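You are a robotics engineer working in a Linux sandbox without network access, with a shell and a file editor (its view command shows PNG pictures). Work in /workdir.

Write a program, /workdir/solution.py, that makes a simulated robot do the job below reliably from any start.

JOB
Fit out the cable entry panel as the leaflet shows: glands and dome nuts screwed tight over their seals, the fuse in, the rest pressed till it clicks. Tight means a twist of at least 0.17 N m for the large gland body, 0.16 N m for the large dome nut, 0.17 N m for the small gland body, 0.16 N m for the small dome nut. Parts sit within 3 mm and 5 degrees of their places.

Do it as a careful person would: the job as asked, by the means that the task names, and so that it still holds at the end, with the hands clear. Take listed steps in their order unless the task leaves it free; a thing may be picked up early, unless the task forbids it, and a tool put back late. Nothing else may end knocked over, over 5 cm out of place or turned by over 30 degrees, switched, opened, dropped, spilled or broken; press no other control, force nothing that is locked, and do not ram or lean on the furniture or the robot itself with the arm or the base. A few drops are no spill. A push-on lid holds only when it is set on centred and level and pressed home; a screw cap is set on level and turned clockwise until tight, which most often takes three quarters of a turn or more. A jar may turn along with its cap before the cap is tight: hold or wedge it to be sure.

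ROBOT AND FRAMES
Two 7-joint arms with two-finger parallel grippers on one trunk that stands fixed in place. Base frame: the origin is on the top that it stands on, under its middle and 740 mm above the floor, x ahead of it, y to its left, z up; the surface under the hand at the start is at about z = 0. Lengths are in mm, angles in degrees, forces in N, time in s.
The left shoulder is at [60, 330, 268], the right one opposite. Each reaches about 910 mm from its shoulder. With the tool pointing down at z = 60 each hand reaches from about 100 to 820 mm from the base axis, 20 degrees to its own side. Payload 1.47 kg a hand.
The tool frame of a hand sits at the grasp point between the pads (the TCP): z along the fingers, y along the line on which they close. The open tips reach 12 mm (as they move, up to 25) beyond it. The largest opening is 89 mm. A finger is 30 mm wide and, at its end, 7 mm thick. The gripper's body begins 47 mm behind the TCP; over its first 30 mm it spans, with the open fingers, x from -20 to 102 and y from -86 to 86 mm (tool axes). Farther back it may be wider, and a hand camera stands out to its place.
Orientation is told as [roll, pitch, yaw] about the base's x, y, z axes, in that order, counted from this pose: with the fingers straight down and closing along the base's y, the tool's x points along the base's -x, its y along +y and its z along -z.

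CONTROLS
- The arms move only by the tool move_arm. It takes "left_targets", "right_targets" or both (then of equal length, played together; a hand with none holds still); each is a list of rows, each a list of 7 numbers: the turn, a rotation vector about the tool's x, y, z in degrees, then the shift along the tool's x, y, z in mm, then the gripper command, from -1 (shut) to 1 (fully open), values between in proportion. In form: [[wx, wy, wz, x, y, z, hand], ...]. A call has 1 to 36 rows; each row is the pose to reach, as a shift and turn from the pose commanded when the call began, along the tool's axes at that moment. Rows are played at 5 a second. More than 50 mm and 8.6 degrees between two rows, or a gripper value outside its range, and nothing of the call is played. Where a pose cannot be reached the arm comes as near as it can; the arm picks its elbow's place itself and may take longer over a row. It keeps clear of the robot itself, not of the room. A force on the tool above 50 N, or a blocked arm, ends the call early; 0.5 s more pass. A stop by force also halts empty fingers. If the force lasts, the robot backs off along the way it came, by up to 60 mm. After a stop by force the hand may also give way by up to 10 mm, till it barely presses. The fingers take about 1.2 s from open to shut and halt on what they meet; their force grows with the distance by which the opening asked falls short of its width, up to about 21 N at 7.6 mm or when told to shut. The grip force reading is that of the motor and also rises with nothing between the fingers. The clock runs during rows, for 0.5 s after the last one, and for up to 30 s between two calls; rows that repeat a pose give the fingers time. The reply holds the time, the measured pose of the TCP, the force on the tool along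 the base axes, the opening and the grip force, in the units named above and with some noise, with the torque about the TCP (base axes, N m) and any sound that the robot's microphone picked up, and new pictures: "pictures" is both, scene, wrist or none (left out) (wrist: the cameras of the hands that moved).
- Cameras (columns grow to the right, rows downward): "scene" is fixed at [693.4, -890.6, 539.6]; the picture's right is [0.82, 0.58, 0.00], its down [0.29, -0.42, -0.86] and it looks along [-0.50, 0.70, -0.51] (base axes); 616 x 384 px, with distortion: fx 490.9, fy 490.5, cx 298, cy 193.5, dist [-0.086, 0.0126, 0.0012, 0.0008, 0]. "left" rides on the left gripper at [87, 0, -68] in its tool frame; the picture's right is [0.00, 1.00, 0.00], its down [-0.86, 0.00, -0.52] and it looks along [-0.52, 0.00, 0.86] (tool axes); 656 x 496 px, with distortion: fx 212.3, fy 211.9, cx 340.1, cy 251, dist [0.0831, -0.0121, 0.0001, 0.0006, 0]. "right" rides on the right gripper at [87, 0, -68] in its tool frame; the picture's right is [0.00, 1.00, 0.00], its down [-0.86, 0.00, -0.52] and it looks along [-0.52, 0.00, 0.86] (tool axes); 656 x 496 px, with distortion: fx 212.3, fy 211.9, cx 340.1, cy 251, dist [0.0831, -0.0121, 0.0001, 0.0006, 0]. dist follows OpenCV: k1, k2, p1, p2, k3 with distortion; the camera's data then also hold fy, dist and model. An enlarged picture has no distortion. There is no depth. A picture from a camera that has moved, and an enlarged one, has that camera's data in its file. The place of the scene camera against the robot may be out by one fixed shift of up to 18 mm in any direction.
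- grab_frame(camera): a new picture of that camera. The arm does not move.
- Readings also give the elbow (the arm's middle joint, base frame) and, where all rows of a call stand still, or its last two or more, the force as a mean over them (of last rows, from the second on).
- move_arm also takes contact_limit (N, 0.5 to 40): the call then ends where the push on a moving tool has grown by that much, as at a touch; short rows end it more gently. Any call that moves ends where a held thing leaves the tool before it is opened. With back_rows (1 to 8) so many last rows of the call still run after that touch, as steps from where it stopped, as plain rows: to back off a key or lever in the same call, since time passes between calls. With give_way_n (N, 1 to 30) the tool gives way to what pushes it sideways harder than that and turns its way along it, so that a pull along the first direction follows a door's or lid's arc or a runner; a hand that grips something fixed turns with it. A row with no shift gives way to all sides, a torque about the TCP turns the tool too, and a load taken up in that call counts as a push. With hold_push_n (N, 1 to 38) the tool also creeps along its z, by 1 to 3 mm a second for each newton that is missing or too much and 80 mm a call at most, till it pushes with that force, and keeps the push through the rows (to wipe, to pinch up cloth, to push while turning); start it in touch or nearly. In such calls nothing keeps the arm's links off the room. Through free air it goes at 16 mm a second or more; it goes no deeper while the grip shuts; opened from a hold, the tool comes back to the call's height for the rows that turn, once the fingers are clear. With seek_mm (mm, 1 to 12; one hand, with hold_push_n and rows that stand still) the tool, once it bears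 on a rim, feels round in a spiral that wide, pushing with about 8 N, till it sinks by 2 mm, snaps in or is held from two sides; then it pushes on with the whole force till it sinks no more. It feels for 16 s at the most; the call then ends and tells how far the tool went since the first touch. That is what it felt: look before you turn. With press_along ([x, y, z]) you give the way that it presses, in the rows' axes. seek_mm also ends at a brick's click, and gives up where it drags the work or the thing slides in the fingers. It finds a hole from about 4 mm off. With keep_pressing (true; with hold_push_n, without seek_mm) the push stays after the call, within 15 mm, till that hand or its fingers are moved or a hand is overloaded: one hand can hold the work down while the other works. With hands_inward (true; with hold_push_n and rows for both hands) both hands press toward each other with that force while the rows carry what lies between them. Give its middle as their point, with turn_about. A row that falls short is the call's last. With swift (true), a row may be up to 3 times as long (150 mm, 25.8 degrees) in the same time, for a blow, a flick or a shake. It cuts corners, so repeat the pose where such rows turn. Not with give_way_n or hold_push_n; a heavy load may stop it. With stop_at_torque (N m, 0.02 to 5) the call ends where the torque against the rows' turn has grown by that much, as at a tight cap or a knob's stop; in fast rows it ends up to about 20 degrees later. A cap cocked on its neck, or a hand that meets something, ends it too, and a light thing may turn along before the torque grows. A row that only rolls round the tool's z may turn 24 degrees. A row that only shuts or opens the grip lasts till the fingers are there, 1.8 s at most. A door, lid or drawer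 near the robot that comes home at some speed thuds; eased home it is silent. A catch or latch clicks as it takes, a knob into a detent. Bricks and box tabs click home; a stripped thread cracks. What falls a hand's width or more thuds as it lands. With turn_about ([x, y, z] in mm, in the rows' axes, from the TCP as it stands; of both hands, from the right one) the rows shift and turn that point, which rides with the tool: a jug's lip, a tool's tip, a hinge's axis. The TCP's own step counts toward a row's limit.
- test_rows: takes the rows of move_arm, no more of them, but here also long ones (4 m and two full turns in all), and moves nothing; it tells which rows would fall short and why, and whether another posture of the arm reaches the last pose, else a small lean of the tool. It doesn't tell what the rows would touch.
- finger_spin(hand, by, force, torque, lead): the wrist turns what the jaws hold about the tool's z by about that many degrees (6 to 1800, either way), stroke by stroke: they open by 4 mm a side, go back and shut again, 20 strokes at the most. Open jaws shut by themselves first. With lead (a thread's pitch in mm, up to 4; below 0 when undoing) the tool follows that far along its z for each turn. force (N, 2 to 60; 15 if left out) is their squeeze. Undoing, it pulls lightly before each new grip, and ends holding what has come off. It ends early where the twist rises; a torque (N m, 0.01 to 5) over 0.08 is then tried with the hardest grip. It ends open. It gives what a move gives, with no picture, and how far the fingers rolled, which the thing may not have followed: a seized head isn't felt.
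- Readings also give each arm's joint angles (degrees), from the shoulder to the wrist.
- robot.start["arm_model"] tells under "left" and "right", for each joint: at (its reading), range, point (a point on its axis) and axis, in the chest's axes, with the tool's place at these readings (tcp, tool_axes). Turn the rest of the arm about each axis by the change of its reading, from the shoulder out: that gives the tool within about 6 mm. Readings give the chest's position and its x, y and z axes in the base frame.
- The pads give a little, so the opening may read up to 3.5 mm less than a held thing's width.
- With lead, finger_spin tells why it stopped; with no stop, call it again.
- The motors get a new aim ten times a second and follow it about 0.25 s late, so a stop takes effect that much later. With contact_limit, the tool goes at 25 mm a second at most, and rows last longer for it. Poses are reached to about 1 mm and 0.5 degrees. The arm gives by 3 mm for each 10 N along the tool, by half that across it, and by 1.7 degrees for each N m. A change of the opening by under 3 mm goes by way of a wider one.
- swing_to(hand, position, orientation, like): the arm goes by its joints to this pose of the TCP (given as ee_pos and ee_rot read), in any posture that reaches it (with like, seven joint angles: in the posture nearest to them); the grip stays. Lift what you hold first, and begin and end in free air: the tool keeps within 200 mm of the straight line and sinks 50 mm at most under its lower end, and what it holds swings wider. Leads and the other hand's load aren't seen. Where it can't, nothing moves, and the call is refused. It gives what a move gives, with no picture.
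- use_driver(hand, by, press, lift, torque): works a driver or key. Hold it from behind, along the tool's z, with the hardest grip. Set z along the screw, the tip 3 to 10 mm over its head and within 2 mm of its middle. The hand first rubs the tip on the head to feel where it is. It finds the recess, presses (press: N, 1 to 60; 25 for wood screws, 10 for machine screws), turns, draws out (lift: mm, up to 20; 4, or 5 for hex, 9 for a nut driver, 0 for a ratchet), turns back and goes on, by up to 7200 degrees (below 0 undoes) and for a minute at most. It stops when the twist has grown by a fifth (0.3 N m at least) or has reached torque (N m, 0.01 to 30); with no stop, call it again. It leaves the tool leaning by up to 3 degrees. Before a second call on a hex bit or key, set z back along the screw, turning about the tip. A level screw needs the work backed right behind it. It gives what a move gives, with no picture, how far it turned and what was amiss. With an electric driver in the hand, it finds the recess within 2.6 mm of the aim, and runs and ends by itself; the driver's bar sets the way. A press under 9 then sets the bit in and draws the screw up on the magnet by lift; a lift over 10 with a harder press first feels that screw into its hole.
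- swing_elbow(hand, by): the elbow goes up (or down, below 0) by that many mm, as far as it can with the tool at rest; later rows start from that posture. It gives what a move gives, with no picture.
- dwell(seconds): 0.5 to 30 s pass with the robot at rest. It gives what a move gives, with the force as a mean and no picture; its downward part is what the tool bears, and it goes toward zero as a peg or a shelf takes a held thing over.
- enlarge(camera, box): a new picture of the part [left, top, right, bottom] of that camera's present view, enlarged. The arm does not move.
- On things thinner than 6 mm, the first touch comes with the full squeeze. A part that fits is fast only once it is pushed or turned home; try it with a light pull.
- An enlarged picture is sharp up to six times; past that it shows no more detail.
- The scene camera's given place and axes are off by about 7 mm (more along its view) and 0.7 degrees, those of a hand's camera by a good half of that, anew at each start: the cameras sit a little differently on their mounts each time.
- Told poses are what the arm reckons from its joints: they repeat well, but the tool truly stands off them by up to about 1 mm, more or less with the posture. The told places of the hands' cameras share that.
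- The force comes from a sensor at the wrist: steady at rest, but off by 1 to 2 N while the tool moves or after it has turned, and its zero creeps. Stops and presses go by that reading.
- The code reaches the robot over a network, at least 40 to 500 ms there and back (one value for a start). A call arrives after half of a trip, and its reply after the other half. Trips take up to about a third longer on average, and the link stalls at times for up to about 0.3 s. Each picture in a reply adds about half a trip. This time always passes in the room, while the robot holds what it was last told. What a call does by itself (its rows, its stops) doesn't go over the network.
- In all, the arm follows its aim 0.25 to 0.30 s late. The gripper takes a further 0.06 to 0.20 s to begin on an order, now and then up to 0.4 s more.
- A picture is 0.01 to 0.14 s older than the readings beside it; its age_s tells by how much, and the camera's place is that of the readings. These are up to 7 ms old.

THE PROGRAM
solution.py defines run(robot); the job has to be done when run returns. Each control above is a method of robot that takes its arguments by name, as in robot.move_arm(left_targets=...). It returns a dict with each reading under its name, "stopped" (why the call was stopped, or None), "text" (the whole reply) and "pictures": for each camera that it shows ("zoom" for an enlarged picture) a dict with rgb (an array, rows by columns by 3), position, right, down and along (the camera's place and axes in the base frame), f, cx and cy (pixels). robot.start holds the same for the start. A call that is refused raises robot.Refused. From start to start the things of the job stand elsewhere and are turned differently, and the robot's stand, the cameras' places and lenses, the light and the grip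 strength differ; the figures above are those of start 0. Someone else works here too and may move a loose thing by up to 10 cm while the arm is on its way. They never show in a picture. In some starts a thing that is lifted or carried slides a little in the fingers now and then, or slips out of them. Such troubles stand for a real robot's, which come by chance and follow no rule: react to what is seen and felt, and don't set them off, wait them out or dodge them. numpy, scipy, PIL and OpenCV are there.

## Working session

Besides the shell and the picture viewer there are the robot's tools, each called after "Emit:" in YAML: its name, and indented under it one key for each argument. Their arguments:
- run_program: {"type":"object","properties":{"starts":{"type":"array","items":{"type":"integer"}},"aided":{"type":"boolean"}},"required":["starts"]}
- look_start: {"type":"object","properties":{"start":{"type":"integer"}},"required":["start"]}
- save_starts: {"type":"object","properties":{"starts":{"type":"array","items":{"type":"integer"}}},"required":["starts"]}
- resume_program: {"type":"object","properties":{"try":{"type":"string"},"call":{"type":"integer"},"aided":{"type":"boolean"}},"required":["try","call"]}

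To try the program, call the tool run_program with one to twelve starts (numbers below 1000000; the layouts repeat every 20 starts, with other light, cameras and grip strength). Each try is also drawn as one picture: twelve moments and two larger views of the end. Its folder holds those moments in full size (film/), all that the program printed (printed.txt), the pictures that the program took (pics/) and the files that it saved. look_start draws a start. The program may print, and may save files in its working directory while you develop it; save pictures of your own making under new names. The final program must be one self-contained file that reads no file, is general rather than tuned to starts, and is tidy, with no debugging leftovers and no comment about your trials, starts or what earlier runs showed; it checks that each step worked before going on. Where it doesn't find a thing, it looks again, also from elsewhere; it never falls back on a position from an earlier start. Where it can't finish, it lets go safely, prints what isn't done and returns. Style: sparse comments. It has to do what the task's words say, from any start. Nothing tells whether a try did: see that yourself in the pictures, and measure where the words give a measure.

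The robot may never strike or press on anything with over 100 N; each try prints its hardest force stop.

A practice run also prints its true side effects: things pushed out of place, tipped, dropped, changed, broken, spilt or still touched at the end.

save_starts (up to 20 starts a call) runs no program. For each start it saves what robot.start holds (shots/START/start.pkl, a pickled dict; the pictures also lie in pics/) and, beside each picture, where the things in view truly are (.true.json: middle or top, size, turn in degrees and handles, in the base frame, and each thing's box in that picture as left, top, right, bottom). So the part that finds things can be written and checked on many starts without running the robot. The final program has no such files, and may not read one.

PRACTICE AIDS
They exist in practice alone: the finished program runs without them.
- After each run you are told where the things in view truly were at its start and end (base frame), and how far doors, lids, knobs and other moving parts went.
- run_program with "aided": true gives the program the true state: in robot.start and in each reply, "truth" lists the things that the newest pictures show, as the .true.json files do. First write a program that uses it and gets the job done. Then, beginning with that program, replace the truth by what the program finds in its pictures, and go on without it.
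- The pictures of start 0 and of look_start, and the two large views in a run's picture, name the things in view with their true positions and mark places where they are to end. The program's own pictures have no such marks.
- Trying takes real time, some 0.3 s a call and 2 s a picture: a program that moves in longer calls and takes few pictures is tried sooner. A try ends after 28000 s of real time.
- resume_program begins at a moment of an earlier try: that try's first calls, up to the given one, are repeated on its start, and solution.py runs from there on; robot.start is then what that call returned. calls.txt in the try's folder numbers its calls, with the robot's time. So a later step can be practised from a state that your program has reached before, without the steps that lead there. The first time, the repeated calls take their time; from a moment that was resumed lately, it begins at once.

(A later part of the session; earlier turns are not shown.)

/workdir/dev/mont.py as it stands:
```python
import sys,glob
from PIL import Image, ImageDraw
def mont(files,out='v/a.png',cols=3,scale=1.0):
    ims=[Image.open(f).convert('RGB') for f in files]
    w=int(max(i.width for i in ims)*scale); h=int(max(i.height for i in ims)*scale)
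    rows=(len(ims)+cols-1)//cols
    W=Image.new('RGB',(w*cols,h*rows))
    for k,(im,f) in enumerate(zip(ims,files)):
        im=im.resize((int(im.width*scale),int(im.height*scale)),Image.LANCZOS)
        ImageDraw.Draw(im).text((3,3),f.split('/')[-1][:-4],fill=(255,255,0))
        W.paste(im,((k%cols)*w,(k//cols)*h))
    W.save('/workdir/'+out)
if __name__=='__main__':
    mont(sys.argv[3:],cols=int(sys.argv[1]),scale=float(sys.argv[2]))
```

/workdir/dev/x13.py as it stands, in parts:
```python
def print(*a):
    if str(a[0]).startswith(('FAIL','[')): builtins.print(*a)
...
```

View /workdir/v/a.png

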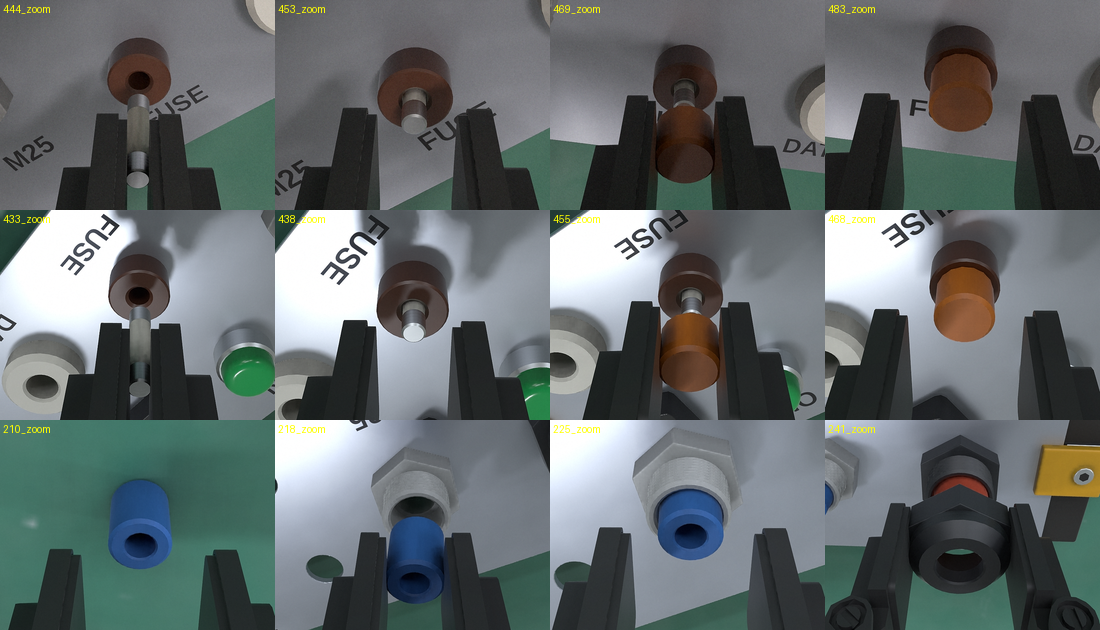

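View /workdir/runs/047_start471/film.png

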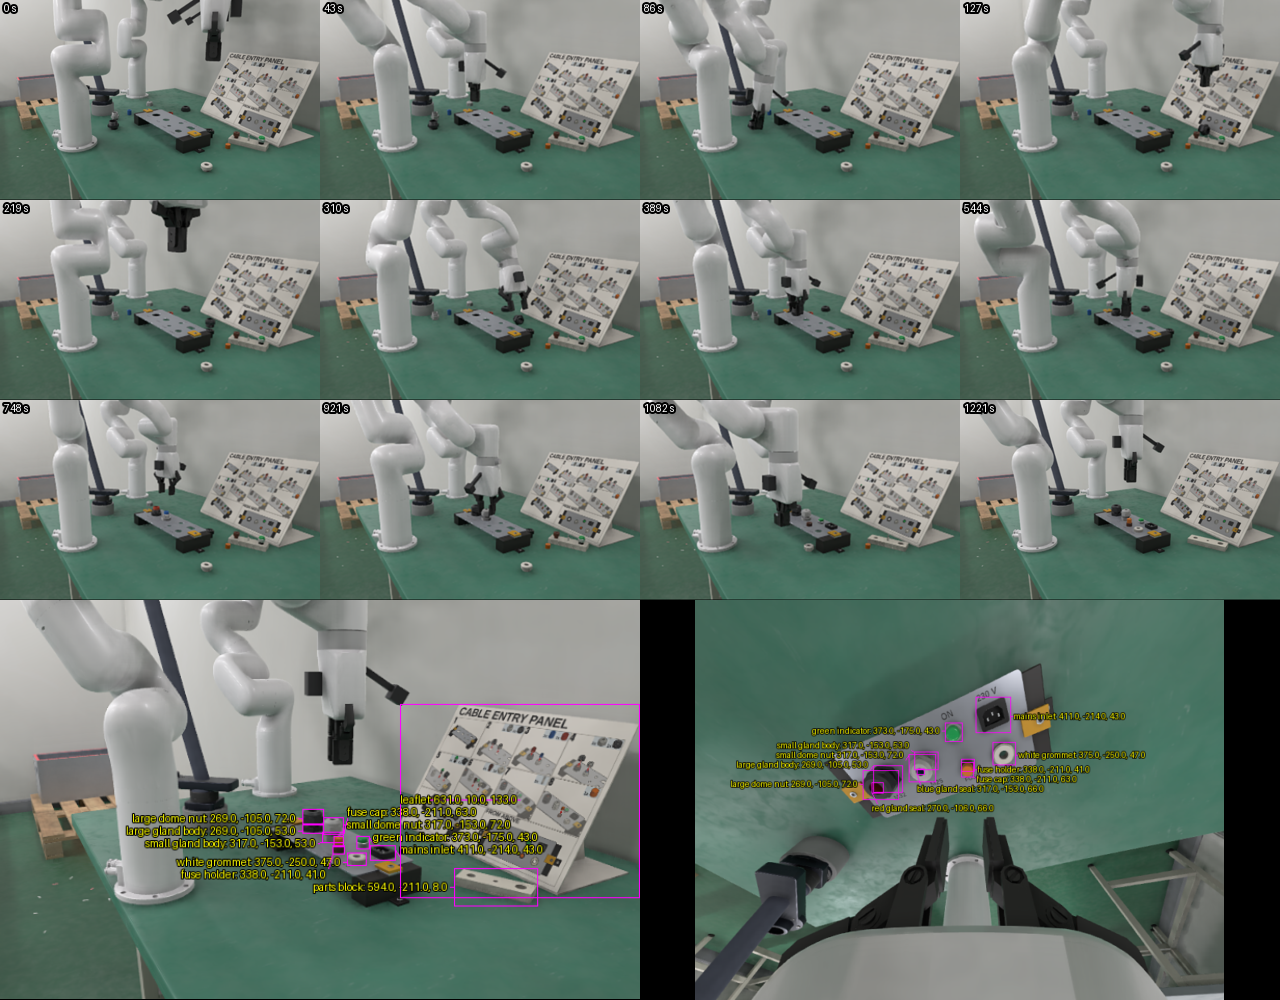

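```bash
cd /workdir; cat > solution.py <<'E'
def run(robot):
    print(robot.start["stopped"])
    print("\n".join(l for l in robot.start["text"].splitlines() if not l.startswith(("left", "chest"))))
E
```

```text
(no output)
```

Emit:
resume_program:
  try: "045_start469"
  call: 150

```text
start 469: the program ran to its end; ended at 295 s after 0 calls; force stops 1, the hardest at 50 N; side effects: entry small is still touched; picture: runs/048_start469/film.png
truly, at the start (base frame, mm): red gland seal middle [213.0, 16.0, 11.0], turned -67.0 degrees; blue gland seal middle [291.0, 57.0, 11.0], turned -41.0 degrees; fuse middle [508.0, -186.0, 20.0], turned -39.0 degrees; large gland body middle [130.0, -87.0, 16.0], turned -20.0 degrees; large dome nut middle [125.0, 22.0, 11.0], turned -28.0 degrees; small gland body middle [28.0, -87.0, 16.0], turned -61.0 degrees; small dome nut middle [209.0, 108.0, 11.0], turned 6.0 degrees; mains inlet middle [474.0, -370.0, 14.0], turned -9.0 degrees; green indicator middle [539.0, -211.0, 22.0], turned -39.0 degrees; white grommet middle [559.0, -352.0, 9.0], turned -35.0 degrees; fuse holder middle [477.0, -161.0, 20.0], turned -39.0 degrees; fuse cap middle [520.0, -113.0, 7.0], turned -22.0 degrees; leaflet middle [560.0, 77.0, 133.0], turned -36.0 degrees; parts block middle [508.0, -186.0, 8.0], turned -39.0 degrees
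truly, at the end (base frame, mm): red gland seal middle [213.0, 16.0, 11.0], turned -67.0 degrees; blue gland seal middle [291.0, 57.0, 11.0], turned -41.0 degrees; fuse middle [508.0, -186.0, 20.0], turned -39.0 degrees; large gland body middle [269.0, -105.0, 53.0], turned -14.0 degrees; large dome nut middle [125.0, 22.0, 11.0], turned -28.0 degrees; small gland body middle [317.0, -153.0, 53.0], turned 71.0 degrees; small dome nut middle [209.0, 108.0, 11.0], turned 6.0 degrees; mains inlet middle [474.0, -370.0, 14.0], turned -9.0 degrees; green indicator middle [539.0, -211.0, 22.0], turned -39.0 degrees; white grommet middle [559.0, -352.0, 9.0], turned -35.0 degrees; fuse holder middle [477.0, -161.0, 20.0], turned -39.0 degrees; fuse cap middle [520.0, -113.0, 7.0], turned -22.0 degrees; parts block middle [508.0, -186.0, 8.0], turned -39.0 degrees; leaflet middle [560.0, 77.0, 133.0], turned -36.0 degrees
stopped in row 28 (right hand): the torque grew by the amount asked; the commanded pose is now the measured one
t: 294.3
right_ee_pos: [316.4, -152.9, 72.4]
right_ee_rot: [0.3, 0.0, 131.3]
right_contact_force: [-0.4, 0.0, -0.3]
right_moment: [-0.08, 0.35, -0.27]
right_opening: 30.5
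right_finger_force: 13.5
right_joint angles: [27.5, -13.0, 7.7, 160.0, 3.0, 33.1, 81.1]
right_elbow: [42.9, -331.0, 565.1]
right joints allow a turn about the tool's z of: [100.0, -300.0]
stops so far: 1, the hardest at 50 N
stopped in row 28 (right hand): the torque grew by the amount asked; the commanded pose is now the measured one
```

```bash
cd /workdir; cp dev/final_v5.py solution.py
```

```text
(no output)
```

```bash
cd /workdir; cat > solution.py <<'E'
def run(robot):
    print(robot.start["stopped"])
    print("\n".join(l for l in robot.start["text"].splitlines() if not l.startswith(("left", "chest"))))
E
```

```text
(no output)
```

Emit:
resume_program:
  try: "045_start469"
  call: 35

```text
start 469: the program ran to its end; ended at 75 s after 0 calls; force stops 0; side effects: none; picture: runs/049_start469/film.png
truly, at the start (base frame, mm): red gland seal middle [213.0, 16.0, 11.0], turned -67.0 degrees; blue gland seal middle [291.0, 57.0, 11.0], turned -41.0 degrees; fuse middle [508.0, -186.0, 20.0], turned -39.0 degrees; large gland body middle [130.0, -87.0, 16.0], turned -20.0 degrees; large dome nut middle [125.0, 22.0, 11.0], turned -28.0 degrees; small gland body middle [28.0, -87.0, 16.0], turned -61.0 degrees; small dome nut middle [209.0, 108.0, 11.0], turned 6.0 degrees; mains inlet middle [474.0, -370.0, 14.0], turned -9.0 degrees; green indicator middle [539.0, -211.0, 22.0], turned -39.0 degrees; white grommet middle [559.0, -352.0, 9.0], turned -35.0 degrees; fuse holder middle [477.0, -161.0, 20.0], turned -39.0 degrees; fuse cap middle [520.0, -113.0, 7.0], turned -22.0 degrees; leaflet middle [560.0, 77.0, 133.0], turned -36.0 degrees; parts block middle [508.0, -186.0, 8.0], turned -39.0 degrees
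truly, at the end (base frame, mm): red gland seal middle [213.0, 16.0, 11.0], turned -67.0 degrees; blue gland seal middle [291.0, 57.0, 11.0], turned -41.0 degrees; fuse middle [508.0, -186.0, 20.0], turned -39.0 degrees; large gland body middle [130.0, -87.0, 16.0], turned -20.0 degrees; large dome nut middle [125.0, 22.0, 11.0], turned -28.0 degrees; small gland body middle [28.0, -87.0, 16.0], turned -61.0 degrees; small dome nut middle [209.0, 108.0, 11.0], turned 6.0 degrees; mains inlet middle [474.0, -370.0, 14.0], turned -9.0 degrees; green indicator middle [539.0, -211.0, 22.0], turned -39.0 degrees; white grommet middle [559.0, -352.0, 9.0], turned -35.0 degrees; fuse holder middle [477.0, -161.0, 20.0], turned -39.0 degrees; fuse cap middle [520.0, -113.0, 7.0], turned -22.0 degrees
None
t: 74.7
right_ee_pos: [42.5, -45.3, 287.3]
right_ee_rot: [0.1, 0.2, 68.2]
right_contact_force: [-1.0, -0.3, 0.5]
right_moment: [0.06, -0.18, 0.0]
right_opening: 0.0
right_finger_force: 20.5
right_joint angles: [141.2, -48.8, -33.4, 139.2, -24.4, 85.0, -128.2]
right_elbow: [227.9, -427.0, 494.1]
right joints allow a turn about the tool's z of: [70.0, -70.0]
```

```bash
cd /workdir; cp dev/final_v5.py solution.py
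```

```text
(no output)
```

```bash
cd /workdir; cat > solution.py <<'E'
def run(robot):
    print(robot.start["stopped"])
    print("\n".join(l for l in robot.start["text"].splitlines() if not l.startswith(("left", "chest"))))
E
python3 dev/mont.py 4 0.45 runs/045_start469/pics/{053,059,068,076,107,114,133,144,152,159,173,180}_zoom.png
```

```text
(no output)
```

Emit:
resume_program:
  try: "045_start469"
  call: 149

```text
start 469: the program ran to its end; ended at 280 s after 0 calls; force stops 1, the hardest at 50 N; side effects: none; picture: runs/050_start469/film.png
truly, at the start (base frame, mm): red gland seal middle [213.0, 16.0, 11.0], turned -67.0 degrees; blue gland seal middle [291.0, 57.0, 11.0], turned -41.0 degrees; fuse middle [508.0, -186.0, 20.0], turned -39.0 degrees; large gland body middle [130.0, -87.0, 16.0], turned -20.0 degrees; large dome nut middle [125.0, 22.0, 11.0], turned -28.0 degrees; small gland body middle [28.0, -87.0, 16.0], turned -61.0 degrees; small dome nut middle [209.0, 108.0, 11.0], turned 6.0 degrees; mains inlet middle [474.0, -370.0, 14.0], turned -9.0 degrees; green indicator middle [539.0, -211.0, 22.0], turned -39.0 degrees; white grommet middle [559.0, -352.0, 9.0], turned -35.0 degrees; fuse holder middle [477.0, -161.0, 20.0], turned -39.0 degrees; fuse cap middle [520.0, -113.0, 7.0], turned -22.0 degrees; leaflet middle [560.0, 77.0, 133.0], turned -36.0 degrees; parts block middle [508.0, -186.0, 8.0], turned -39.0 degrees
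truly, at the end (base frame, mm): red gland seal middle [213.0, 16.0, 11.0], turned -67.0 degrees; blue gland seal middle [291.0, 57.0, 11.0], turned -41.0 degrees; fuse middle [508.0, -186.0, 20.0], turned -39.0 degrees; large gland body middle [269.0, -105.0, 53.0], turned 49.0 degrees; large dome nut middle [125.0, 22.0, 11.0], turned -28.0 degrees; small gland body middle [28.0, -87.0, 16.0], turned -61.0 degrees; small dome nut middle [209.0, 108.0, 11.0], turned 6.0 degrees; mains inlet middle [474.0, -370.0, 14.0], turned -9.0 degrees; green indicator middle [539.0, -211.0, 22.0], turned -39.0 degrees; white grommet middle [559.0, -352.0, 9.0], turned -35.0 degrees; fuse holder middle [477.0, -161.0, 20.0], turned -39.0 degrees; fuse cap middle [520.0, -113.0, 7.0], turned -22.0 degrees; parts block middle [508.0, -186.0, 8.0], turned -39.0 degrees
None
t: 279.6
right_ee_pos: [223.7, -312.5, 122.5]
right_ee_rot: [-0.1, -0.2, -17.8]
right_contact_force: [0.0, 0.2, -0.1]
right_mean force: [-0.01, 0.13, -0.09]
right_moment: [-0.02, 0.0, 0.02]
right_opening: 26.5
right_finger_force: 0.0
right_joint angles: [41.2, -83.6, -40.7, 178.1, -40.8, 84.9, -122.2]
right_elbow: [-133.2, -545.1, 340.0]
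right joints allow a turn about the tool's z of: [300.0, 0.0]
stops so far: 1, the hardest at 50 N
```

```bash
cd /workdir; cp dev/final_v5.py solution.py
```

```text
(no output)
```

View /workdir/v/a.png

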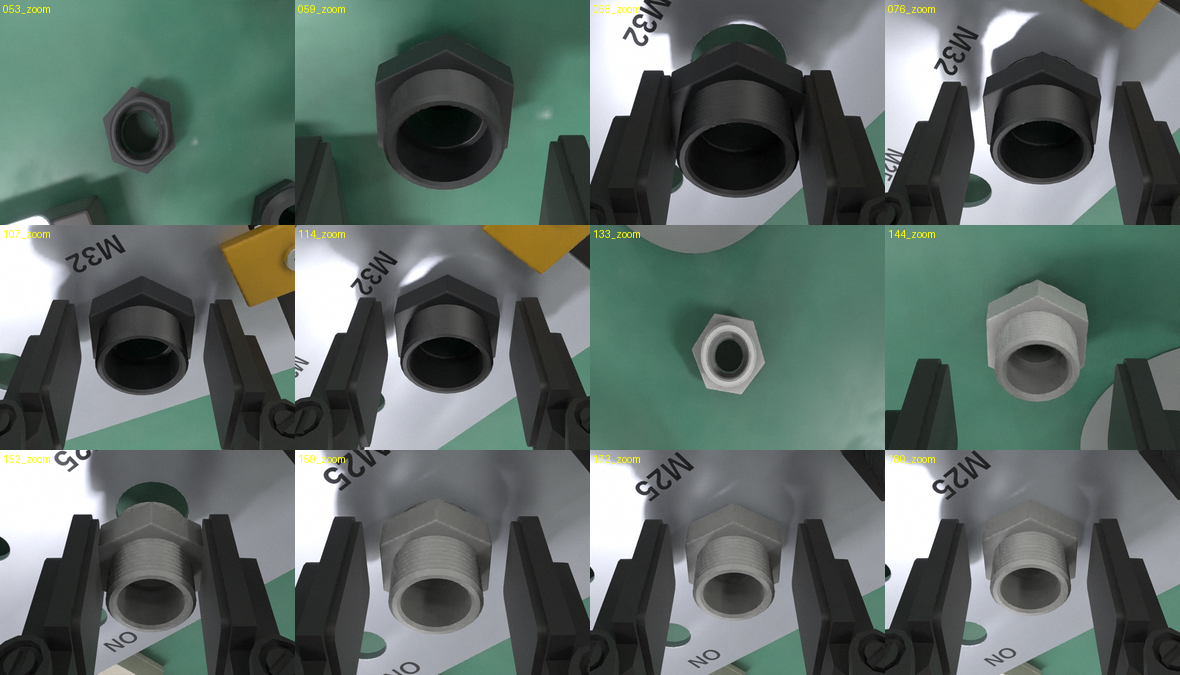

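```bash
cd /workdir; cat > solution.py <<'E'
def run(robot):
    print(robot.start["stopped"])
    print("\n".join(l for l in robot.start["text"].splitlines() if not l.startswith(("left", "chest"))))
E
sed -n 44,60p runs/045_start469/calls.txt | tr '\n' ';'
```

```text
44 90.0 s test_rows;45 91.9 s move_arm;46 92.3 s enlarge;47 93.9 s move_arm;48 96.6 s move_arm;49 98.4 s move_arm;50 99.5 s move_arm;51 100.2 s test_rows;52 103.5 s move_arm;53 103.9 s enlarge;54 105.5 s move_arm;55 107.5 s move_arm;56 111.4 s move_arm;57 113.0 s move_arm;58 115.3 s move_arm;59 115.8 s enlarge;60 117.4 s move_arm;
```

Emit:
resume_program:
  try: "045_start469"
  call: 56

```text
start 469: the program ran to its end; ended at 112 s after 0 calls; force stops 1, the hardest at 50 N; side effects: entry large is still touched; picture: runs/051_start469/film.png
truly, at the start (base frame, mm): red gland seal middle [213.0, 16.0, 11.0], turned -67.0 degrees; blue gland seal middle [291.0, 57.0, 11.0], turned -41.0 degrees; fuse middle [508.0, -186.0, 20.0], turned -39.0 degrees; large gland body middle [130.0, -87.0, 16.0], turned -20.0 degrees; large dome nut middle [125.0, 22.0, 11.0], turned -28.0 degrees; small gland body middle [28.0, -87.0, 16.0], turned -61.0 degrees; small dome nut middle [209.0, 108.0, 11.0], turned 6.0 degrees; mains inlet middle [474.0, -370.0, 14.0], turned -9.0 degrees; green indicator middle [539.0, -211.0, 22.0], turned -39.0 degrees; white grommet middle [559.0, -352.0, 9.0], turned -35.0 degrees; fuse holder middle [477.0, -161.0, 20.0], turned -39.0 degrees; fuse cap middle [520.0, -113.0, 7.0], turned -22.0 degrees; leaflet middle [560.0, 77.0, 133.0], turned -36.0 degrees; parts block middle [508.0, -186.0, 8.0], turned -39.0 degrees
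truly, at the end (base frame, mm): red gland seal middle [213.0, 16.0, 11.0], turned -67.0 degrees; blue gland seal middle [291.0, 57.0, 11.0], turned -41.0 degrees; fuse middle [508.0, -186.0, 20.0], turned -39.0 degrees; large gland body middle [270.0, -105.0, 60.0], turned 167.0 degrees; large dome nut middle [125.0, 22.0, 11.0], turned -28.0 degrees; small gland body middle [28.0, -87.0, 16.0], turned -61.0 degrees; small dome nut middle [209.0, 108.0, 11.0], turned 6.0 degrees; mains inlet middle [474.0, -370.0, 14.0], turned -9.0 degrees; green indicator middle [539.0, -211.0, 22.0], turned -39.0 degrees; white grommet middle [559.0, -352.0, 9.0], turned -35.0 degrees; fuse holder middle [477.0, -161.0, 20.0], turned -39.0 degrees; fuse cap middle [520.0, -113.0, 7.0], turned -22.0 degrees; parts block middle [508.0, -186.0, 8.0], turned -39.0 degrees; leaflet middle [560.0, 77.0, 133.0], turned -36.0 degrees
None
t: 111.5
right_ee_pos: [269.4, -106.0, 78.8]
right_ee_rot: [0.2, 0.3, -133.3]
right_contact_force: [0.3, 0.1, -0.3]
right_moment: [-0.05, 0.24, 0.02]
right_opening: 37.3
right_finger_force: 27.9
right_joint angles: [43.1, -15.5, 4.3, 161.2, 1.7, 34.1, -0.9]
right_elbow: [36.9, -346.0, 564.1]
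right joints allow a turn about the tool's z of: [220.0, -220.0]
stops so far: 1, the hardest at 50 N
```

```bash
cd /workdir; cp dev/final_v5.py solution.py
```

```text
(no output)
```

```bash
cd /workdir; cat > solution.py <<'E'
def run(robot):
    print(robot.start["stopped"])
    print("\n".join(l for l in robot.start["text"].splitlines() if not l.startswith(("left", "chest"))))
E
sed -n 32,46p runs/045_start469/calls.txt | tr '\n' ';'
```

```text
32 60.4 s enlarge;33 64.5 s swing_elbow;34 66.6 s test_rows;35 74.7 s move_arm;36 76.2 s move_arm;37 76.7 s enlarge;38 80.8 s swing_elbow;39 81.2 s test_rows;40 83.8 s move_arm;41 84.2 s enlarge;42 88.1 s move_arm;43 89.6 s swing_elbow;44 90.0 s test_rows;45 91.9 s move_arm;46 92.3 s enlarge;
```

Emit:
resume_program:
  try: "045_start469"
  call: 42

```text
start 469: the program ran to its end; ended at 88 s after 0 calls; force stops 0; side effects: none; picture: runs/052_start469/film.png
truly, at the start (base frame, mm): red gland seal middle [213.0, 16.0, 11.0], turned -67.0 degrees; blue gland seal middle [291.0, 57.0, 11.0], turned -41.0 degrees; fuse middle [508.0, -186.0, 20.0], turned -39.0 degrees; large gland body middle [130.0, -87.0, 16.0], turned -20.0 degrees; large dome nut middle [125.0, 22.0, 11.0], turned -28.0 degrees; small gland body middle [28.0, -87.0, 16.0], turned -61.0 degrees; small dome nut middle [209.0, 108.0, 11.0], turned 6.0 degrees; mains inlet middle [474.0, -370.0, 14.0], turned -9.0 degrees; green indicator middle [539.0, -211.0, 22.0], turned -39.0 degrees; white grommet middle [559.0, -352.0, 9.0], turned -35.0 degrees; fuse holder middle [477.0, -161.0, 20.0], turned -39.0 degrees; fuse cap middle [520.0, -113.0, 7.0], turned -22.0 degrees; leaflet middle [560.0, 77.0,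 133.0], turned -36.0 degrees; parts block middle [508.0, -186.0, 8.0], turned -39.0 degrees
truly, at the end (base frame, mm): red gland seal middle [213.0, 16.0, 11.0], turned -67.0 degrees; blue gland seal middle [291.0, 57.0, 11.0], turned -41.0 degrees; fuse middle [508.0, -186.0, 20.0], turned -39.0 degrees; large gland body middle [130.0, -87.0, 16.0], turned -20.0 degrees; large dome nut middle [125.0, 22.0, 11.0], turned -28.0 degrees; small gland body middle [28.0, -87.0, 16.0], turned -61.0 degrees; small dome nut middle [209.0, 108.0, 11.0], turned 6.0 degrees; mains inlet middle [474.0, -370.0, 14.0], turned -9.0 degrees; green indicator middle [539.0, -211.0, 22.0], turned -39.0 degrees; white grommet middle [559.0, -352.0, 9.0], turned -35.0 degrees; fuse holder middle [477.0, -161.0, 20.0], turned -39.0 degrees; fuse cap middle [520.0, -113.0, 7.0], turned -22.0 degrees; parts block middle [508.0, -186.0, 8.0], turned -39.0 degrees; leaflet middle [560.0, 77.0, 133.0], turned -36.0 degrees
None
t: 88.1
right_ee_pos: [205.4, -44.8, 124.9]
right_ee_rot: [0.1, -0.2, 28.9]
right_contact_force: [-0.7, 0.1, -0.3]
right_mean force: [-0.67, 0.09, -0.14]
right_moment: [0.0, -0.11, 0.0]
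right_opening: 48.3
right_finger_force: 0.0
right_joint angles: [94.0, -23.6, -32.0, 155.3, -17.1, 46.1, -132.7]
right_elbow: [92.8, -404.1, 554.0]
right joints allow a turn about the tool's z of: [360.0, -80.0]
```

```bash
cd /workdir; cp dev/final_v5.py solution.py; cat src/h_cell.py
```

```text
# ---------------------------------------------------------------- the work place

MAX_TWIST = 165.0
SURVEY = [(430, -10, 0), (430, -55, 0), (430, -90, 0), (430, 35, 0)]


class Cell:
    """The working arm with what it knows of its surroundings."""

    def __init__(self, robot):
        self.robot = robot
        self.arm = self.panel = self.leaflet = self.rack = None
        self.things, self.fitted, self.first_views, self.tried = [], [], [], []

    def fixtures(self):
        return TRUNK + fixture_boxes(self.panel) + leaflet_boxes(self.leaflet)

    def boxes(self, without=None):
        """All obstacles, but for one loose thing or what is fitted in one hole."""
        boxes = self.fixtures() + [thing.box() for thing in self.things if thing is not without]
        boxes += [column(pose, part.shape.radius, part.shape.height)
                  for part, pose in self.fitted if part.hole != without]
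        return boxes if self.rack is None else boxes + [rack_box(self.rack)]

    def look(self, points, without=None):
        """A close-up of the points that knows what may hide them."""
        view = self.arm.close_up(points)
        boxes = view.fingers + ([] if self.rack is None else [rack_box(self.rack)])
        view.screens = [solid_of(box) for box in boxes + fixture_boxes(self.panel.shifted(-0.6 * UP))[:2]]
        for part, pose in self.fitted:
            if part is not without and np.linalg.norm(pose.p - points.mean(0)) < 90:
                view.screens += part.shape.placed(pose)
        return view

    def handiest(self, hands, *limits, **options):
        return [hands[k] for k in self.ranking(hands, *limits, **options)]

    def ranking(self, hands, opening, without=None, twist=None, least=0.3, costs=0):
        """Which hand poses leave room all round, in order of how much, and of how little the wrist must turn."""
        arm, boxes, points = self.arm, self.boxes(without) + [GROUND], hand_points(opening)
        gaps = np.min([clearances(boxes, [hand.shifted(z * UP) for hand in hands], points) for z in (0, 40, 90)], 0)
        twists = np.array([arm.twist(hand) for hand in hands])
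        wrists = np.array([np.linalg.norm((hand([0, 0, -280]) - arm.shoulder)[:2]) for hand in hands])
        cost = (np.clip(8 - gaps[:-1], 0, None) ** 2).sum(0) + np.clip(215 - wrists, 0, None) / 3
        cost += [abs(180 - hand.tilt) / 10 for hand in hands]
        cost += np.abs(twists - (arm.wound() if twist is None else twist)) / 40
        cost += np.clip(np.abs(twists) - 135, 0, None) / 5 if twist is None else 0
        # The robot itself refuses what would touch its own body.
        possible = (gaps[len(TRUNK):].min(0) > least) & (np.abs(twists) <= MAX_TWIST) & (wrists > 183)
        for old in self.tried:
            possible &= [np.linalg.norm(hand.p - old.p) > 15 or abs(wrap(hand.yaw - old.yaw, 180)) > 25
                         for hand in hands]
        return [k for k in np.argsort(cost + costs) if possible[k]]

    def routes(self, goal):
        """Ways to a pose, lowest first: up, across straight or in an arc, and down."""
        arm = self.arm
        ends = arm.aim, goal
        twists = arm.wound(), arm.twist(goal)
        leans = [hanging(pose.p, pose.yaw).inverse() @ pose for pose in ends]
        radii = [np.linalg.norm((pose.p - arm.shoulder)[:2]) for pose in ends]
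        lowest = max(pose.p[2] for pose in ends)
        shares = np.linspace(0, 1, 200)

        def between(first, last):
            return np.linspace(first, last, len(shares))

        angles = np.radians(between(*(arm.azimuth(pose.p) for pose in ends)))
        outward = np.c_[np.cos(angles), np.sin(angles)]
        ways = [between(arm.aim.p, goal.p)[:, :2] - arm.shoulder[:2]]
        ways += [(between(*radii) - pull * np.sin(np.pi * shares))[:, None] * outward for pull in (0, 70, 140, -90)]
        for z in [lowest] + [z for z in (125, 150, 190, 250, 330) if z > lowest + 10]:
            for way in ways:
                if np.linalg.norm(way, axis=1).min() < min(*radii, 230) - 15:
                    continue
                turns = np.hypot(np.diff(bearing(way.T) + between(*twists)), leans[0].apart(leans[1]) / len(shares))
                lengths = np.linalg.norm(np.diff(way, axis=0), axis=1)
                cost = np.r_[0, np.cumsum(np.maximum(lengths / 45, turns / 8) + 1e-6)]
                across = [arm.posed(arm.shoulder + [*(np.interp(share, shares, axis) for axis in way.T), z],
                                    np.interp(share, [0, 1], twists)) @ leans[0].toward(leans[1], share)
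                          for share in np.interp(np.linspace(0, cost[-1], int(cost[-1]) + 2), cost, shares)]
                up = arm.line(across[0]) if z > arm.aim.p[2] + 3 else []
                down = arm.line(goal, start=across[-1]) if z > goal.p[2] + 0.01 else []
                yield up, across[1:], down

    def way_to(self, goal, load=None, onward=None):
        """The first clear way to the goal from which the arm can also go on straight to the onward pose."""
        arm, boxes = self.arm, self.boxes() + [GROUND]
        points = hand_points(arm.opening) if load is None else np.vstack([hand_points(arm.opening), load])
        ends = clearances(boxes, [arm.aim, goal], points).min(1)
        margins = np.minimum(12.0, ends - 0.25 * np.abs(ends) - 0.5)
        sequel = [] if onward is None else arm.line(onward, start=goal)
        refusals = 0
        for up, across, down in self.routes(goal):
            # Straight up is the way the hand came, so only the rest is checked.
            poses = (up or [arm.aim])[-1:] + across + down
            between = [a.toward(b, 0.5) for a, b in zip(poses, poses[1:])]
            if (clearances(boxes, poses + between, points).min(1) >= margins).all():
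                if arm.reaches(up + across + down + sequel):
                    trace("  way to", goal.p, arm.twist(goal), "at", across[0].p[2])
                    return up + across + down
                refusals += 1
                if refusals > 5:
                    break
        trace("  no way to", goal.p, arm.twist(goal), refusals)
        return None

    def travel(self, goal, onward=None):
        """Takes the empty hand along, if it can go on from the goal to the onward pose."""
        if self.arm.is_contorted():
            self.straighten()
        self.arm.raise_elbow()
        way = self.way_to(goal, onward=onward)
        return way is not None and self.arm.glide(way)

    def straighten(self):
        """Lifts the hand high. If the arm has got into a twisted posture, that is undone."""
        arm = self.arm
        if arm.aim.p[2] < 335:
            arm.lift(340 - arm.aim.p[2], 45)
        if arm.is_contorted():
            any(arm.swing(arm.point_at(430, azimuth, 360)) for azimuth in (arm.azimuth(arm.aim.p), -10 * arm.sign))

    def overhead(self, radius, azimuth, twist):
        """Swings high above everything to a survey pose and takes a picture."""
        arm = self.arm
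        self.straighten()
        goal = arm.posed(arm.point_at(radius, arm.sign * azimuth, 340), twist)
        for up, across, down in self.routes(goal):
            if arm.reaches(up + across + down):
                arm.glide(up + across + down)
                break
        return arm.picture()

    def choose_arm(self):
        """Takes the arm nearer to the panel and lifts the other out of the way."""
        arms = [Arm(self.robot, side) for side in ("left", "right")]
        panel = find_panel([View(picture) for picture in self.robot.start["pictures"].values()])
        for arm in arms:
            arm.go(Pose(np.r_[arm.aim.p[:2], 380.0], arm.aim.R))
        for twist in (0, 90, -90):
            if panel is None:
                for arm in arms:
                    arm.roll(arm.wound() - twist, rest=1)
                scene = View(self.robot.grab_frame(camera="scene")["pictures"]["scene"])
                panel = find_panel([arm.picture() for arm in arms] + [scene])
        if panel is None:
            raise Trouble("the panel was not found")
        self.arm, idle = sorted(arms, key=lambda arm: np.linalg.norm(panel.p - arm.shoulder))
        outward = unit((idle.aim.p - idle.shoulder) * [1, 1, 0])
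        idle.go(Pose(idle.shoulder + 330 * outward + 780 * UP, spin(90 * np.cross(outward, UP)) @ idle.aim.R))

    def get_bearings(self):
        """Finds panel and leaflet and calibrates the hand camera on the panel's holes."""
        arm = self.arm
        arm.jaws(0)
        views = [self.overhead(*pose) for pose in SURVEY]
        arm.lens.table = np.median([view.table_colour() for view in views], axis=0)
        for view in views:
            view.table = arm.lens.table
        for extra in ((360, -30, 90), (360, -30, -90), None):
            self.panel = find_panel(views)
            if self.panel is not None:
                arm.mount, self.panel, support = calibrate(views, self.panel)
                self.leaflet = find_leaflet(views, self.panel)
                if self.leaflet is not None and support > 0.4:
                    break
            if extra is None:
                raise Trouble("the panel and the leaflet could not be made out")
            views.append(self.overhead(*extra))
        corners = self.panel(at_height(rectangle(118, 68), 0))
        for z in (135, 170):
            near = []
            for twist in (-135, -45, 45, 135):
                goal = arm.posed(self.panel.p, twist)
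                if self.travel(arm.posed(np.r_[goal([-50, 0, 0])[:2], z], twist)):
                    near.append(arm.close_up(corners))
            arm.mount, self.panel, support = calibrate(views + near, self.panel)
            if len(near) > 2 and support > 0.6:
                for view in views:
                    view.remount(arm.mount)
                self.first_views = views
                self.rack, self.things = take_stock(views, self.fixtures(), self.panel.p)
                return
        raise Trouble("the hand camera could not be calibrated")

    def survey(self, poses, heights):
        """Takes stock anew. Returns further places where something may have fallen, seen at these heights."""
        self.straighten()
        self.arm.jaws(0)
        views = [self.overhead(*pose) for pose in poses]
        known, self.things, self.rack = self.things, [], None
        on_panel = things_on(self.panel, views, self.first_views, self.boxes()[len(self.fixtures()):])
        self.rack, self.things = take_stock(views, self.boxes(), self.panel.p)
        for thing in self.things:
            new = all(old.stray or np.linalg.norm(old.foot - thing.foot) > 8 for old in known)
            thing.stray = new and not thing.racked
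        suspects = on_panel + [thing for z in heights for thing in faint_things(views, self.boxes(), self.panel.p, z)]
        trace("stock", len(self.things), [(thing.foot.round(), round(thing.doubt, 1)) for thing in self.things + suspects if thing.stray])
        return suspects
```

```bash
cd /workdir; cat > solution.py <<'E'
def run(robot):
    print(robot.start["stopped"])
    print("\n".join(l for l in robot.start["text"].splitlines() if not l.startswith(("left", "chest"))))
E
sed -n 265,420p src/i_job.py | grep -n "def "
```

```text
4:    def find(self, part, afresh):
6:        def doubt(thing):
31:    def fitting_grips(self, part, seen, thing):
46:    def other_grips(self, part, seen, thing):
67:    def fetch(self, part, thing, seen):
113:    def draw_out(self, shape):
120:    def check_grip(self):
128:    def bring(self, goal, onward):
135:    def lean_over(self, hand):
146:    def set_down(self, part):
```

Emit:
resume_program:
  try: "045_start469"
  call: 48

```text
start 469: the program ran to its end; ended at 97 s after 0 calls; force stops 0; side effects: none; picture: runs/053_start469/film.png
truly, at the start (base frame, mm): red gland seal middle [213.0, 16.0, 11.0], turned -67.0 degrees; blue gland seal middle [291.0, 57.0, 11.0], turned -41.0 degrees; fuse middle [508.0, -186.0, 20.0], turned -39.0 degrees; large gland body middle [130.0, -87.0, 16.0], turned -20.0 degrees; large dome nut middle [125.0, 22.0, 11.0], turned -28.0 degrees; small gland body middle [28.0, -87.0, 16.0], turned -61.0 degrees; small dome nut middle [209.0, 108.0, 11.0], turned 6.0 degrees; mains inlet middle [474.0, -370.0, 14.0], turned -9.0 degrees; green indicator middle [539.0, -211.0, 22.0], turned -39.0 degrees; white grommet middle [559.0, -352.0, 9.0], turned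 -35.0 degrees; fuse holder middle [477.0, -161.0, 20.0], turned -39.0 degrees; fuse cap middle [520.0, -113.0, 7.0], turned -22.0 degrees; leaflet middle [560.0, 77.0, 133.0], turned -36.0 degrees; parts block middle [508.0, -186.0, 8.0], turned -39.0 degrees
truly, at the end (base frame, mm): red gland seal middle [213.0, 16.0, 11.0], turned -67.0 degrees; blue gland seal middle [291.0, 57.0, 11.0], turned -41.0 degrees; fuse middle [508.0, -186.0, 20.0], turned -39.0 degrees; large gland body middle [130.0, -87.0, 16.0], turned -20.0 degrees; large dome nut middle [125.0, 22.0, 11.0], turned -28.0 degrees; small gland body middle [28.0, -87.0, 16.0], turned -61.0 degrees; small dome nut middle [209.0, 108.0, 11.0], turned 6.0 degrees; mains inlet middle [474.0, -370.0, 14.0], turned -9.0 degrees; green indicator middle [539.0, -211.0, 22.0], turned -39.0 degrees; white grommet middle [559.0, -352.0, 9.0], turned -35.0 degrees; fuse holder middle [477.0, -161.0, 20.0], turned -39.0 degrees; fuse cap middle [520.0, -113.0, 7.0], turned -22.0 degrees; parts block middle [508.0, -186.0, 8.0], turned -39.0 degrees
None
t: 96.6
right_ee_pos: [130.8, -86.8, 34.6]
right_ee_rot: [0.0, 0.1, 41.3]
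right_contact_force: [0.1, -0.1, 0.0]
right_moment: [0.01, 0.01, 0.0]
right_opening: 48.3
right_finger_force: 0.0
right_joint angles: [84.1, -16.4, -13.1, 172.3, -8.9, 24.0, -141.8]
right_elbow: [67.9, -365.0, 564.1]
right joints allow a turn about the tool's z of: [330.0, -70.0]
```

```bash
cd /workdir; cp dev/final_v5.py solution.py; sed -n 268,418p src/i_job.py
```

```text
    def find(self, part, afresh):
        """Goes through the likely things and gives those that are the part; surveys the table when they run out."""
        def doubt(thing):
            misses = sum(np.linalg.norm((hand.p - thing.foot)[:2]) < 25 for hand in self.tried)
            unlikely = 2 * (not thing.stray) + np.linalg.norm((thing.foot - lost_at)[:2]) / 1000
            return thing.unlike(part) + misses / 2 + afresh * unlikely

        lost_at = self.arm.pose.p
        # Of a standing indicator only the lens shows, for its collar mirrors the table.
        heights = (3, 30) if part.shape is INDICATOR else (3,)
        for survey in (None, SURVEY, OTHER_SURVEY)[afresh:]:
            suspects = self.survey(survey, heights) if survey else []
            suspects += self.perches(part) if survey is SURVEY else []
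            for thing in sorted(self.things + suspects, key=doubt):
                if part.name not in thing.is_not and thing.unlike(part) < 3.5:
                    thing.is_not.add(part.name)
                    view = self.hover(thing, part)
                    seen = view and self.examine(thing, part, view)
                    if seen and seen.part is part:
                        centred = np.linalg.norm((seen.pose.p - self.hole(part).p)[:2]) < 2.5
                        if centred and seen.pose.tilt < 5 and seen.pose.p[2] < part.entry - 2:
                            self.things.remove(thing)
                            return
                        yield thing, seen
                    elif not (seen or survey or thing.stray):
                        break

    def fitting_grips(self, part, seen, thing):
        """Ways to grip a standing part from which it can be fitted, best first."""
        shape, yaw = part.shape, seen.pose.yaw
        squares = {0: [range(0, 360, 15)], 60: [range(0, 360, 60)], 360: [(0, 180), (90, 270)]}[shape.period]
        for skew in (0, 10, 20) if shape.period else (0,):
            for angles in squares:
                width, opening = shape.across(angles[0]), shape.across(angles[0] + skew) + 11
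                point = thing.foot + (part.tips + tip_reach(width)) * UP
                hands = [hanging(point, yaw + angle + side) for angle in angles for side in {-skew, skew}]
                for hand in self.handiest(hands, opening, thing, least=1.5)[:5]:
                    angle = min(angles, key=lambda angle: abs(wrap(hand.yaw - yaw - angle)))
                    seated = hanging(self.hole(part).p, self.panel.yaw + angle)
                    if shape.period < 360 or abs(self.arm.twist(seated)) < MAX_TWIST - 5:
                        yield Grip(hand, yaw + angle, width, opening, None)

    def other_grips(self, part, seen, thing):
        """Ways to grip a part so as to stand it up, to lay it on its side, or else just to move it."""
        shape, rest = part.shape, seen.rest
        heading = (seen.pose @ rest.inverse()).yaw
        alike = 180 if part.kind in REVERSIBLE and abs(rest.tilt - 90) < 3 else 360
        alike = min(shape.period or 30, 180) if abs(wrap(rest.tilt, 180)) < 3 else alike
        tiers = [] if rest.tilt < 3 else [(0, 90 if rest.tilt > 120 else 0)]
        squarest_first = sorted(range(0, alike, 15), key=lambda about: (abs(wrap(about, 90)), about % 180))
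        tiers += [(about, rest.tilt) for about in squarest_first]
        for margin, least in ((10, 0.6), (6, 0.3)):
            for about, goal in tiers:
                width, holds = holds_on(shape, level([0, 0, 0], about) @ rest, goal)
                holds = [(cost, level(thing.foot, heading - about + yaw) @ hand, lean)
                         for cost, hand, lean in holds for yaw in range(0, 360, alike)]
                if holds:
                    (costs, hands, leans), grips = zip(*holds), {}
                    for k in self.ranking(hands, width + margin, thing, least=least, costs=5 * np.array(costs)):
                        grip = Grip(hands[k], hands[k].yaw, width, width + margin, leans[k])
                        grips.setdefault((round(grip.square), round(grip.lean)), grip)
                    yield from list(grips.values())[:6]

    def fetch(self, part, thing, seen):
        """Takes the part in the fingers. False if it is out of reach."""
        arm, shape = self.arm, part.shape
        for grip in chain(self.fitting_grips(part, seen, thing) if seen.rest is STANDING else (),
                          self.other_grips(part, seen, thing)):
            top = max(seen.pose(shape.corners)[:, 2].max(), thing.foot[2] + 28)
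            rise = top + 12 - grip.hand(hand_points(grip.width))[:, 2].min()
            if abs(arm.asked - grip.opening) > 1:
                arm.jaws(grip.opening)
            if self.travel(grip.hand.shifted(rise * UP), onward=grip.hand):
                break
        else:
            print(f"{part.name}: no grip is within reach")
            return False
        trace(" grip", grip, arm.twist(grip.hand), arm.joints)
        self.tried.append(grip.hand)
        thing.stray = not thing.racked
        low = self.look(shape.box(seen.pose, 5))
        turning, floor = 1 if shape.period or is_lying(seen.rest) else 0, level(thing.foot)
        pose, _ = refine(shape, seen.views + [low], seen.pose, [1.5, 1.5, 0.7, 0, 0, 2 * turning], frame=floor)
        pose, support = refine(shape, [low], pose, [0.6, 0.6, 0.3, 0, 0, turning], frame=floor)
        trace(" low", support, pose.p - seen.pose.p, truth(part, pose))
        keep("case", "low", part.name, tuple(pose))
        if support < 0.25:
            raise Setback("it is no longer where it was seen")
        hand = grip.hand.shifted((pose(shape.middle) - thing.foot) * [1, 1, 0])
        if not (arm.go(hand.shifted((rise - 8) * UP)) and arm.lower(rise - 8, 6, 3)):
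            arm.lift(rise)
            raise Setback("the fingers could not get down beside it")
        arm.jaws(0)
        arm.play([arm.aim])
        if not max(1.5, grip.width - 4 if grip.lean is None else 0) < arm.opening < grip.opening - 3:
            arm.jaws(grip.opening)
            arm.lift(rise)
            raise Setback("the fingers did not close on it")
        if arm.opening > grip.width + 1.5:
            # It has not turned square between the pads, so it is moved to where it can be gripped better.
            grip = grip._replace(square=arm.pose.yaw, width=arm.opening, lean=grip.lean or 0.0)
        held = arm.pose.inverse() @ Pose(pose.p, turn("z", arm.pose.yaw - grip.square) @ seen.pose.R)
        sideways = held(shape.corners)[:, 1]
        self.held = held.shifted([0, -(sideways.min() + sideways.max()) / 2, 0])
        self.width, self.lean = grip.width, grip.lean
        self.things.remove(thing)
        self.draw_out(shape)
        return True

    def draw_out(self, shape):
        """Draws a held part that reaches under the panel clear of its edge."""
        x, y, z = (self.panel.inverse() @ self.arm.pose @ self.held)(shape.corners).T
        depth = 62 - np.abs(y).min(where=(np.abs(x) < 137) & (z < -25), initial=62)
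        if depth > 0:
            self.arm.go(self.arm.aim.shifted((depth + 5) * np.sign(y.mean()) * self.panel.R[:, 1] + 2 * UP), 8)

    def check_grip(self):
        arm = self.arm
        if 1.5 <= arm.opening < self.width - 3:
            arm.play([arm.aim] * 5)
        if arm.opening < 1.5:
            self.held = None
            raise Setback("it slipped out of the fingers")

    def bring(self, goal, onward):
        """Takes the held part along, if the hand can go on from the goal to the onward pose."""
        way = self.way_to(goal, self.held(self.part.shape.corners), onward)
        arrived = way is not None and self.arm.glide(way)
        self.check_grip()
        return arrived

    def lean_over(self, hand):
        """Above a pose that leans far over, turns the hand and then leans it. True if the wrist is on top."""
        top = np.r_[hand.p[:2], 150]
        if clearances(self.boxes(), [hand], WRIST).min() < 10 or not self.bring(hanging(top, hand.yaw), hand):
            return False
        if self.bring(Pose(top, hand.R), hand) and abs(self.arm.joints[6]) > 70:
            return True
        trace(" wrist under", self.arm.joints)
        self.straighten()
        return False

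    def set_down(self, part):
        """Puts the held part on a free patch of table that is easy to reach."""
        arm, shape = self.arm, part.shape
        lean = lean_for(self.held) if self.lean is None else self.lean
        tipped, steep = hanging([0, 0, 0], 0) @ leaning(lean), lean < -30
        z = -min((tipped @ self.held)(shape.corners)[:, 2].min(), tipped(hand_points(self.width))[:, 2].min() - 1.5)
        steps = np.arange(-400, 401, 20)
        spots = at_height(self.panel.p[:2] + grid(steps, steps), 0)
        room = np.min([distance(box, spots + 5 * UP) for box in self.boxes()], axis=0)
```

```bash
cd /workdir; cat > solution.py <<'E'
def run(robot):
    print(robot.start["stopped"])
    print("\n".join(l for l in robot.start["text"].splitlines() if not l.startswith(("left", "chest"))))
E
```

```text
(no output)
```

Emit:
resume_program:
  try: "045_start469"
  call: 55

```text
start 469: the program ran to its end; ended at 108 s after 0 calls; force stops 1, the hardest at 50 N; side effects: entry large is still touched; picture: runs/054_start469/film.png
truly, at the start (base frame, mm): red gland seal middle [213.0, 16.0, 11.0], turned -67.0 degrees; blue gland seal middle [291.0, 57.0, 11.0], turned -41.0 degrees; fuse middle [508.0, -186.0, 20.0], turned -39.0 degrees; large gland body middle [130.0, -87.0, 16.0], turned -20.0 degrees; large dome nut middle [125.0, 22.0, 11.0], turned -28.0 degrees; small gland body middle [28.0, -87.0, 16.0], turned -61.0 degrees; small dome nut middle [209.0, 108.0, 11.0], turned 6.0 degrees; mains inlet middle [474.0, -370.0, 14.0], turned -9.0 degrees; green indicator middle [539.0, -211.0, 22.0], turned -39.0 degrees; white grommet middle [559.0, -352.0, 9.0], turned -35.0 degrees; fuse holder middle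 [477.0, -161.0, 20.0], turned -39.0 degrees; fuse cap middle [520.0, -113.0, 7.0], turned -22.0 degrees; leaflet middle [560.0, 77.0, 133.0], turned -36.0 degrees; parts block middle [508.0, -186.0, 8.0], turned -39.0 degrees
truly, at the end (base frame, mm): red gland seal middle [213.0, 16.0, 11.0], turned -67.0 degrees; blue gland seal middle [291.0, 57.0, 11.0], turned -41.0 degrees; fuse middle [508.0, -186.0, 20.0], turned -39.0 degrees; large gland body middle [270.0, -105.0, 60.0], turned -73.0 degrees; large dome nut middle [125.0, 22.0, 11.0], turned -28.0 degrees; small gland body middle [28.0, -87.0, 16.0], turned -61.0 degrees; small dome nut middle [209.0, 108.0, 11.0], turned 6.0 degrees; mains inlet middle [474.0, -370.0, 14.0], turned -9.0 degrees; green indicator middle [539.0, -211.0, 22.0], turned -39.0 degrees; white grommet middle [559.0, -352.0, 9.0], turned -35.0 degrees; fuse holder middle [477.0, -161.0, 20.0], turned -39.0 degrees; fuse cap middle [520.0, -113.0, 7.0], turned -22.0 degrees; parts block middle [508.0, -186.0, 8.0], turned -39.0 degrees; leaflet middle [560.0, 77.0, 133.0], turned -36.0 degrees
stopped in row 6 (right hand): the force on the tool passed its limit at 50 N (the readings are from after the stop); the commanded pose is now the measured one
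t: 107.5
right_ee_pos: [269.7, -105.7, 78.7]
right_ee_rot: [0.2, -0.4, -13.3]
right_contact_force: [-0.5, -0.1, -0.2]
right_moment: [-0.01, 0.0, -0.01]
right_opening: 37.3
right_finger_force: 27.9
right_joint angles: [62.0, -16.0, -16.4, 161.1, -8.3, 34.2, -113.7]
right_elbow: [57.9, -366.0, 564.1]
right joints allow a turn about the tool's z of: [340.0, -100.0]
stops so far: 1, the hardest at 50 N
stopped in row 6 (right hand): the force on the tool passed its limit at 50 N (the readings are from after the stop); the commanded pose is now the measured one
```

```bash
cd /workdir; cp dev/final_v5.py solution.py
```

```text
(no output)
```

```bash
cd /workdir; cmp solution.py dev/final_v5.py && echo "solution.py is v5"
```

```text
solution.py is v5
```

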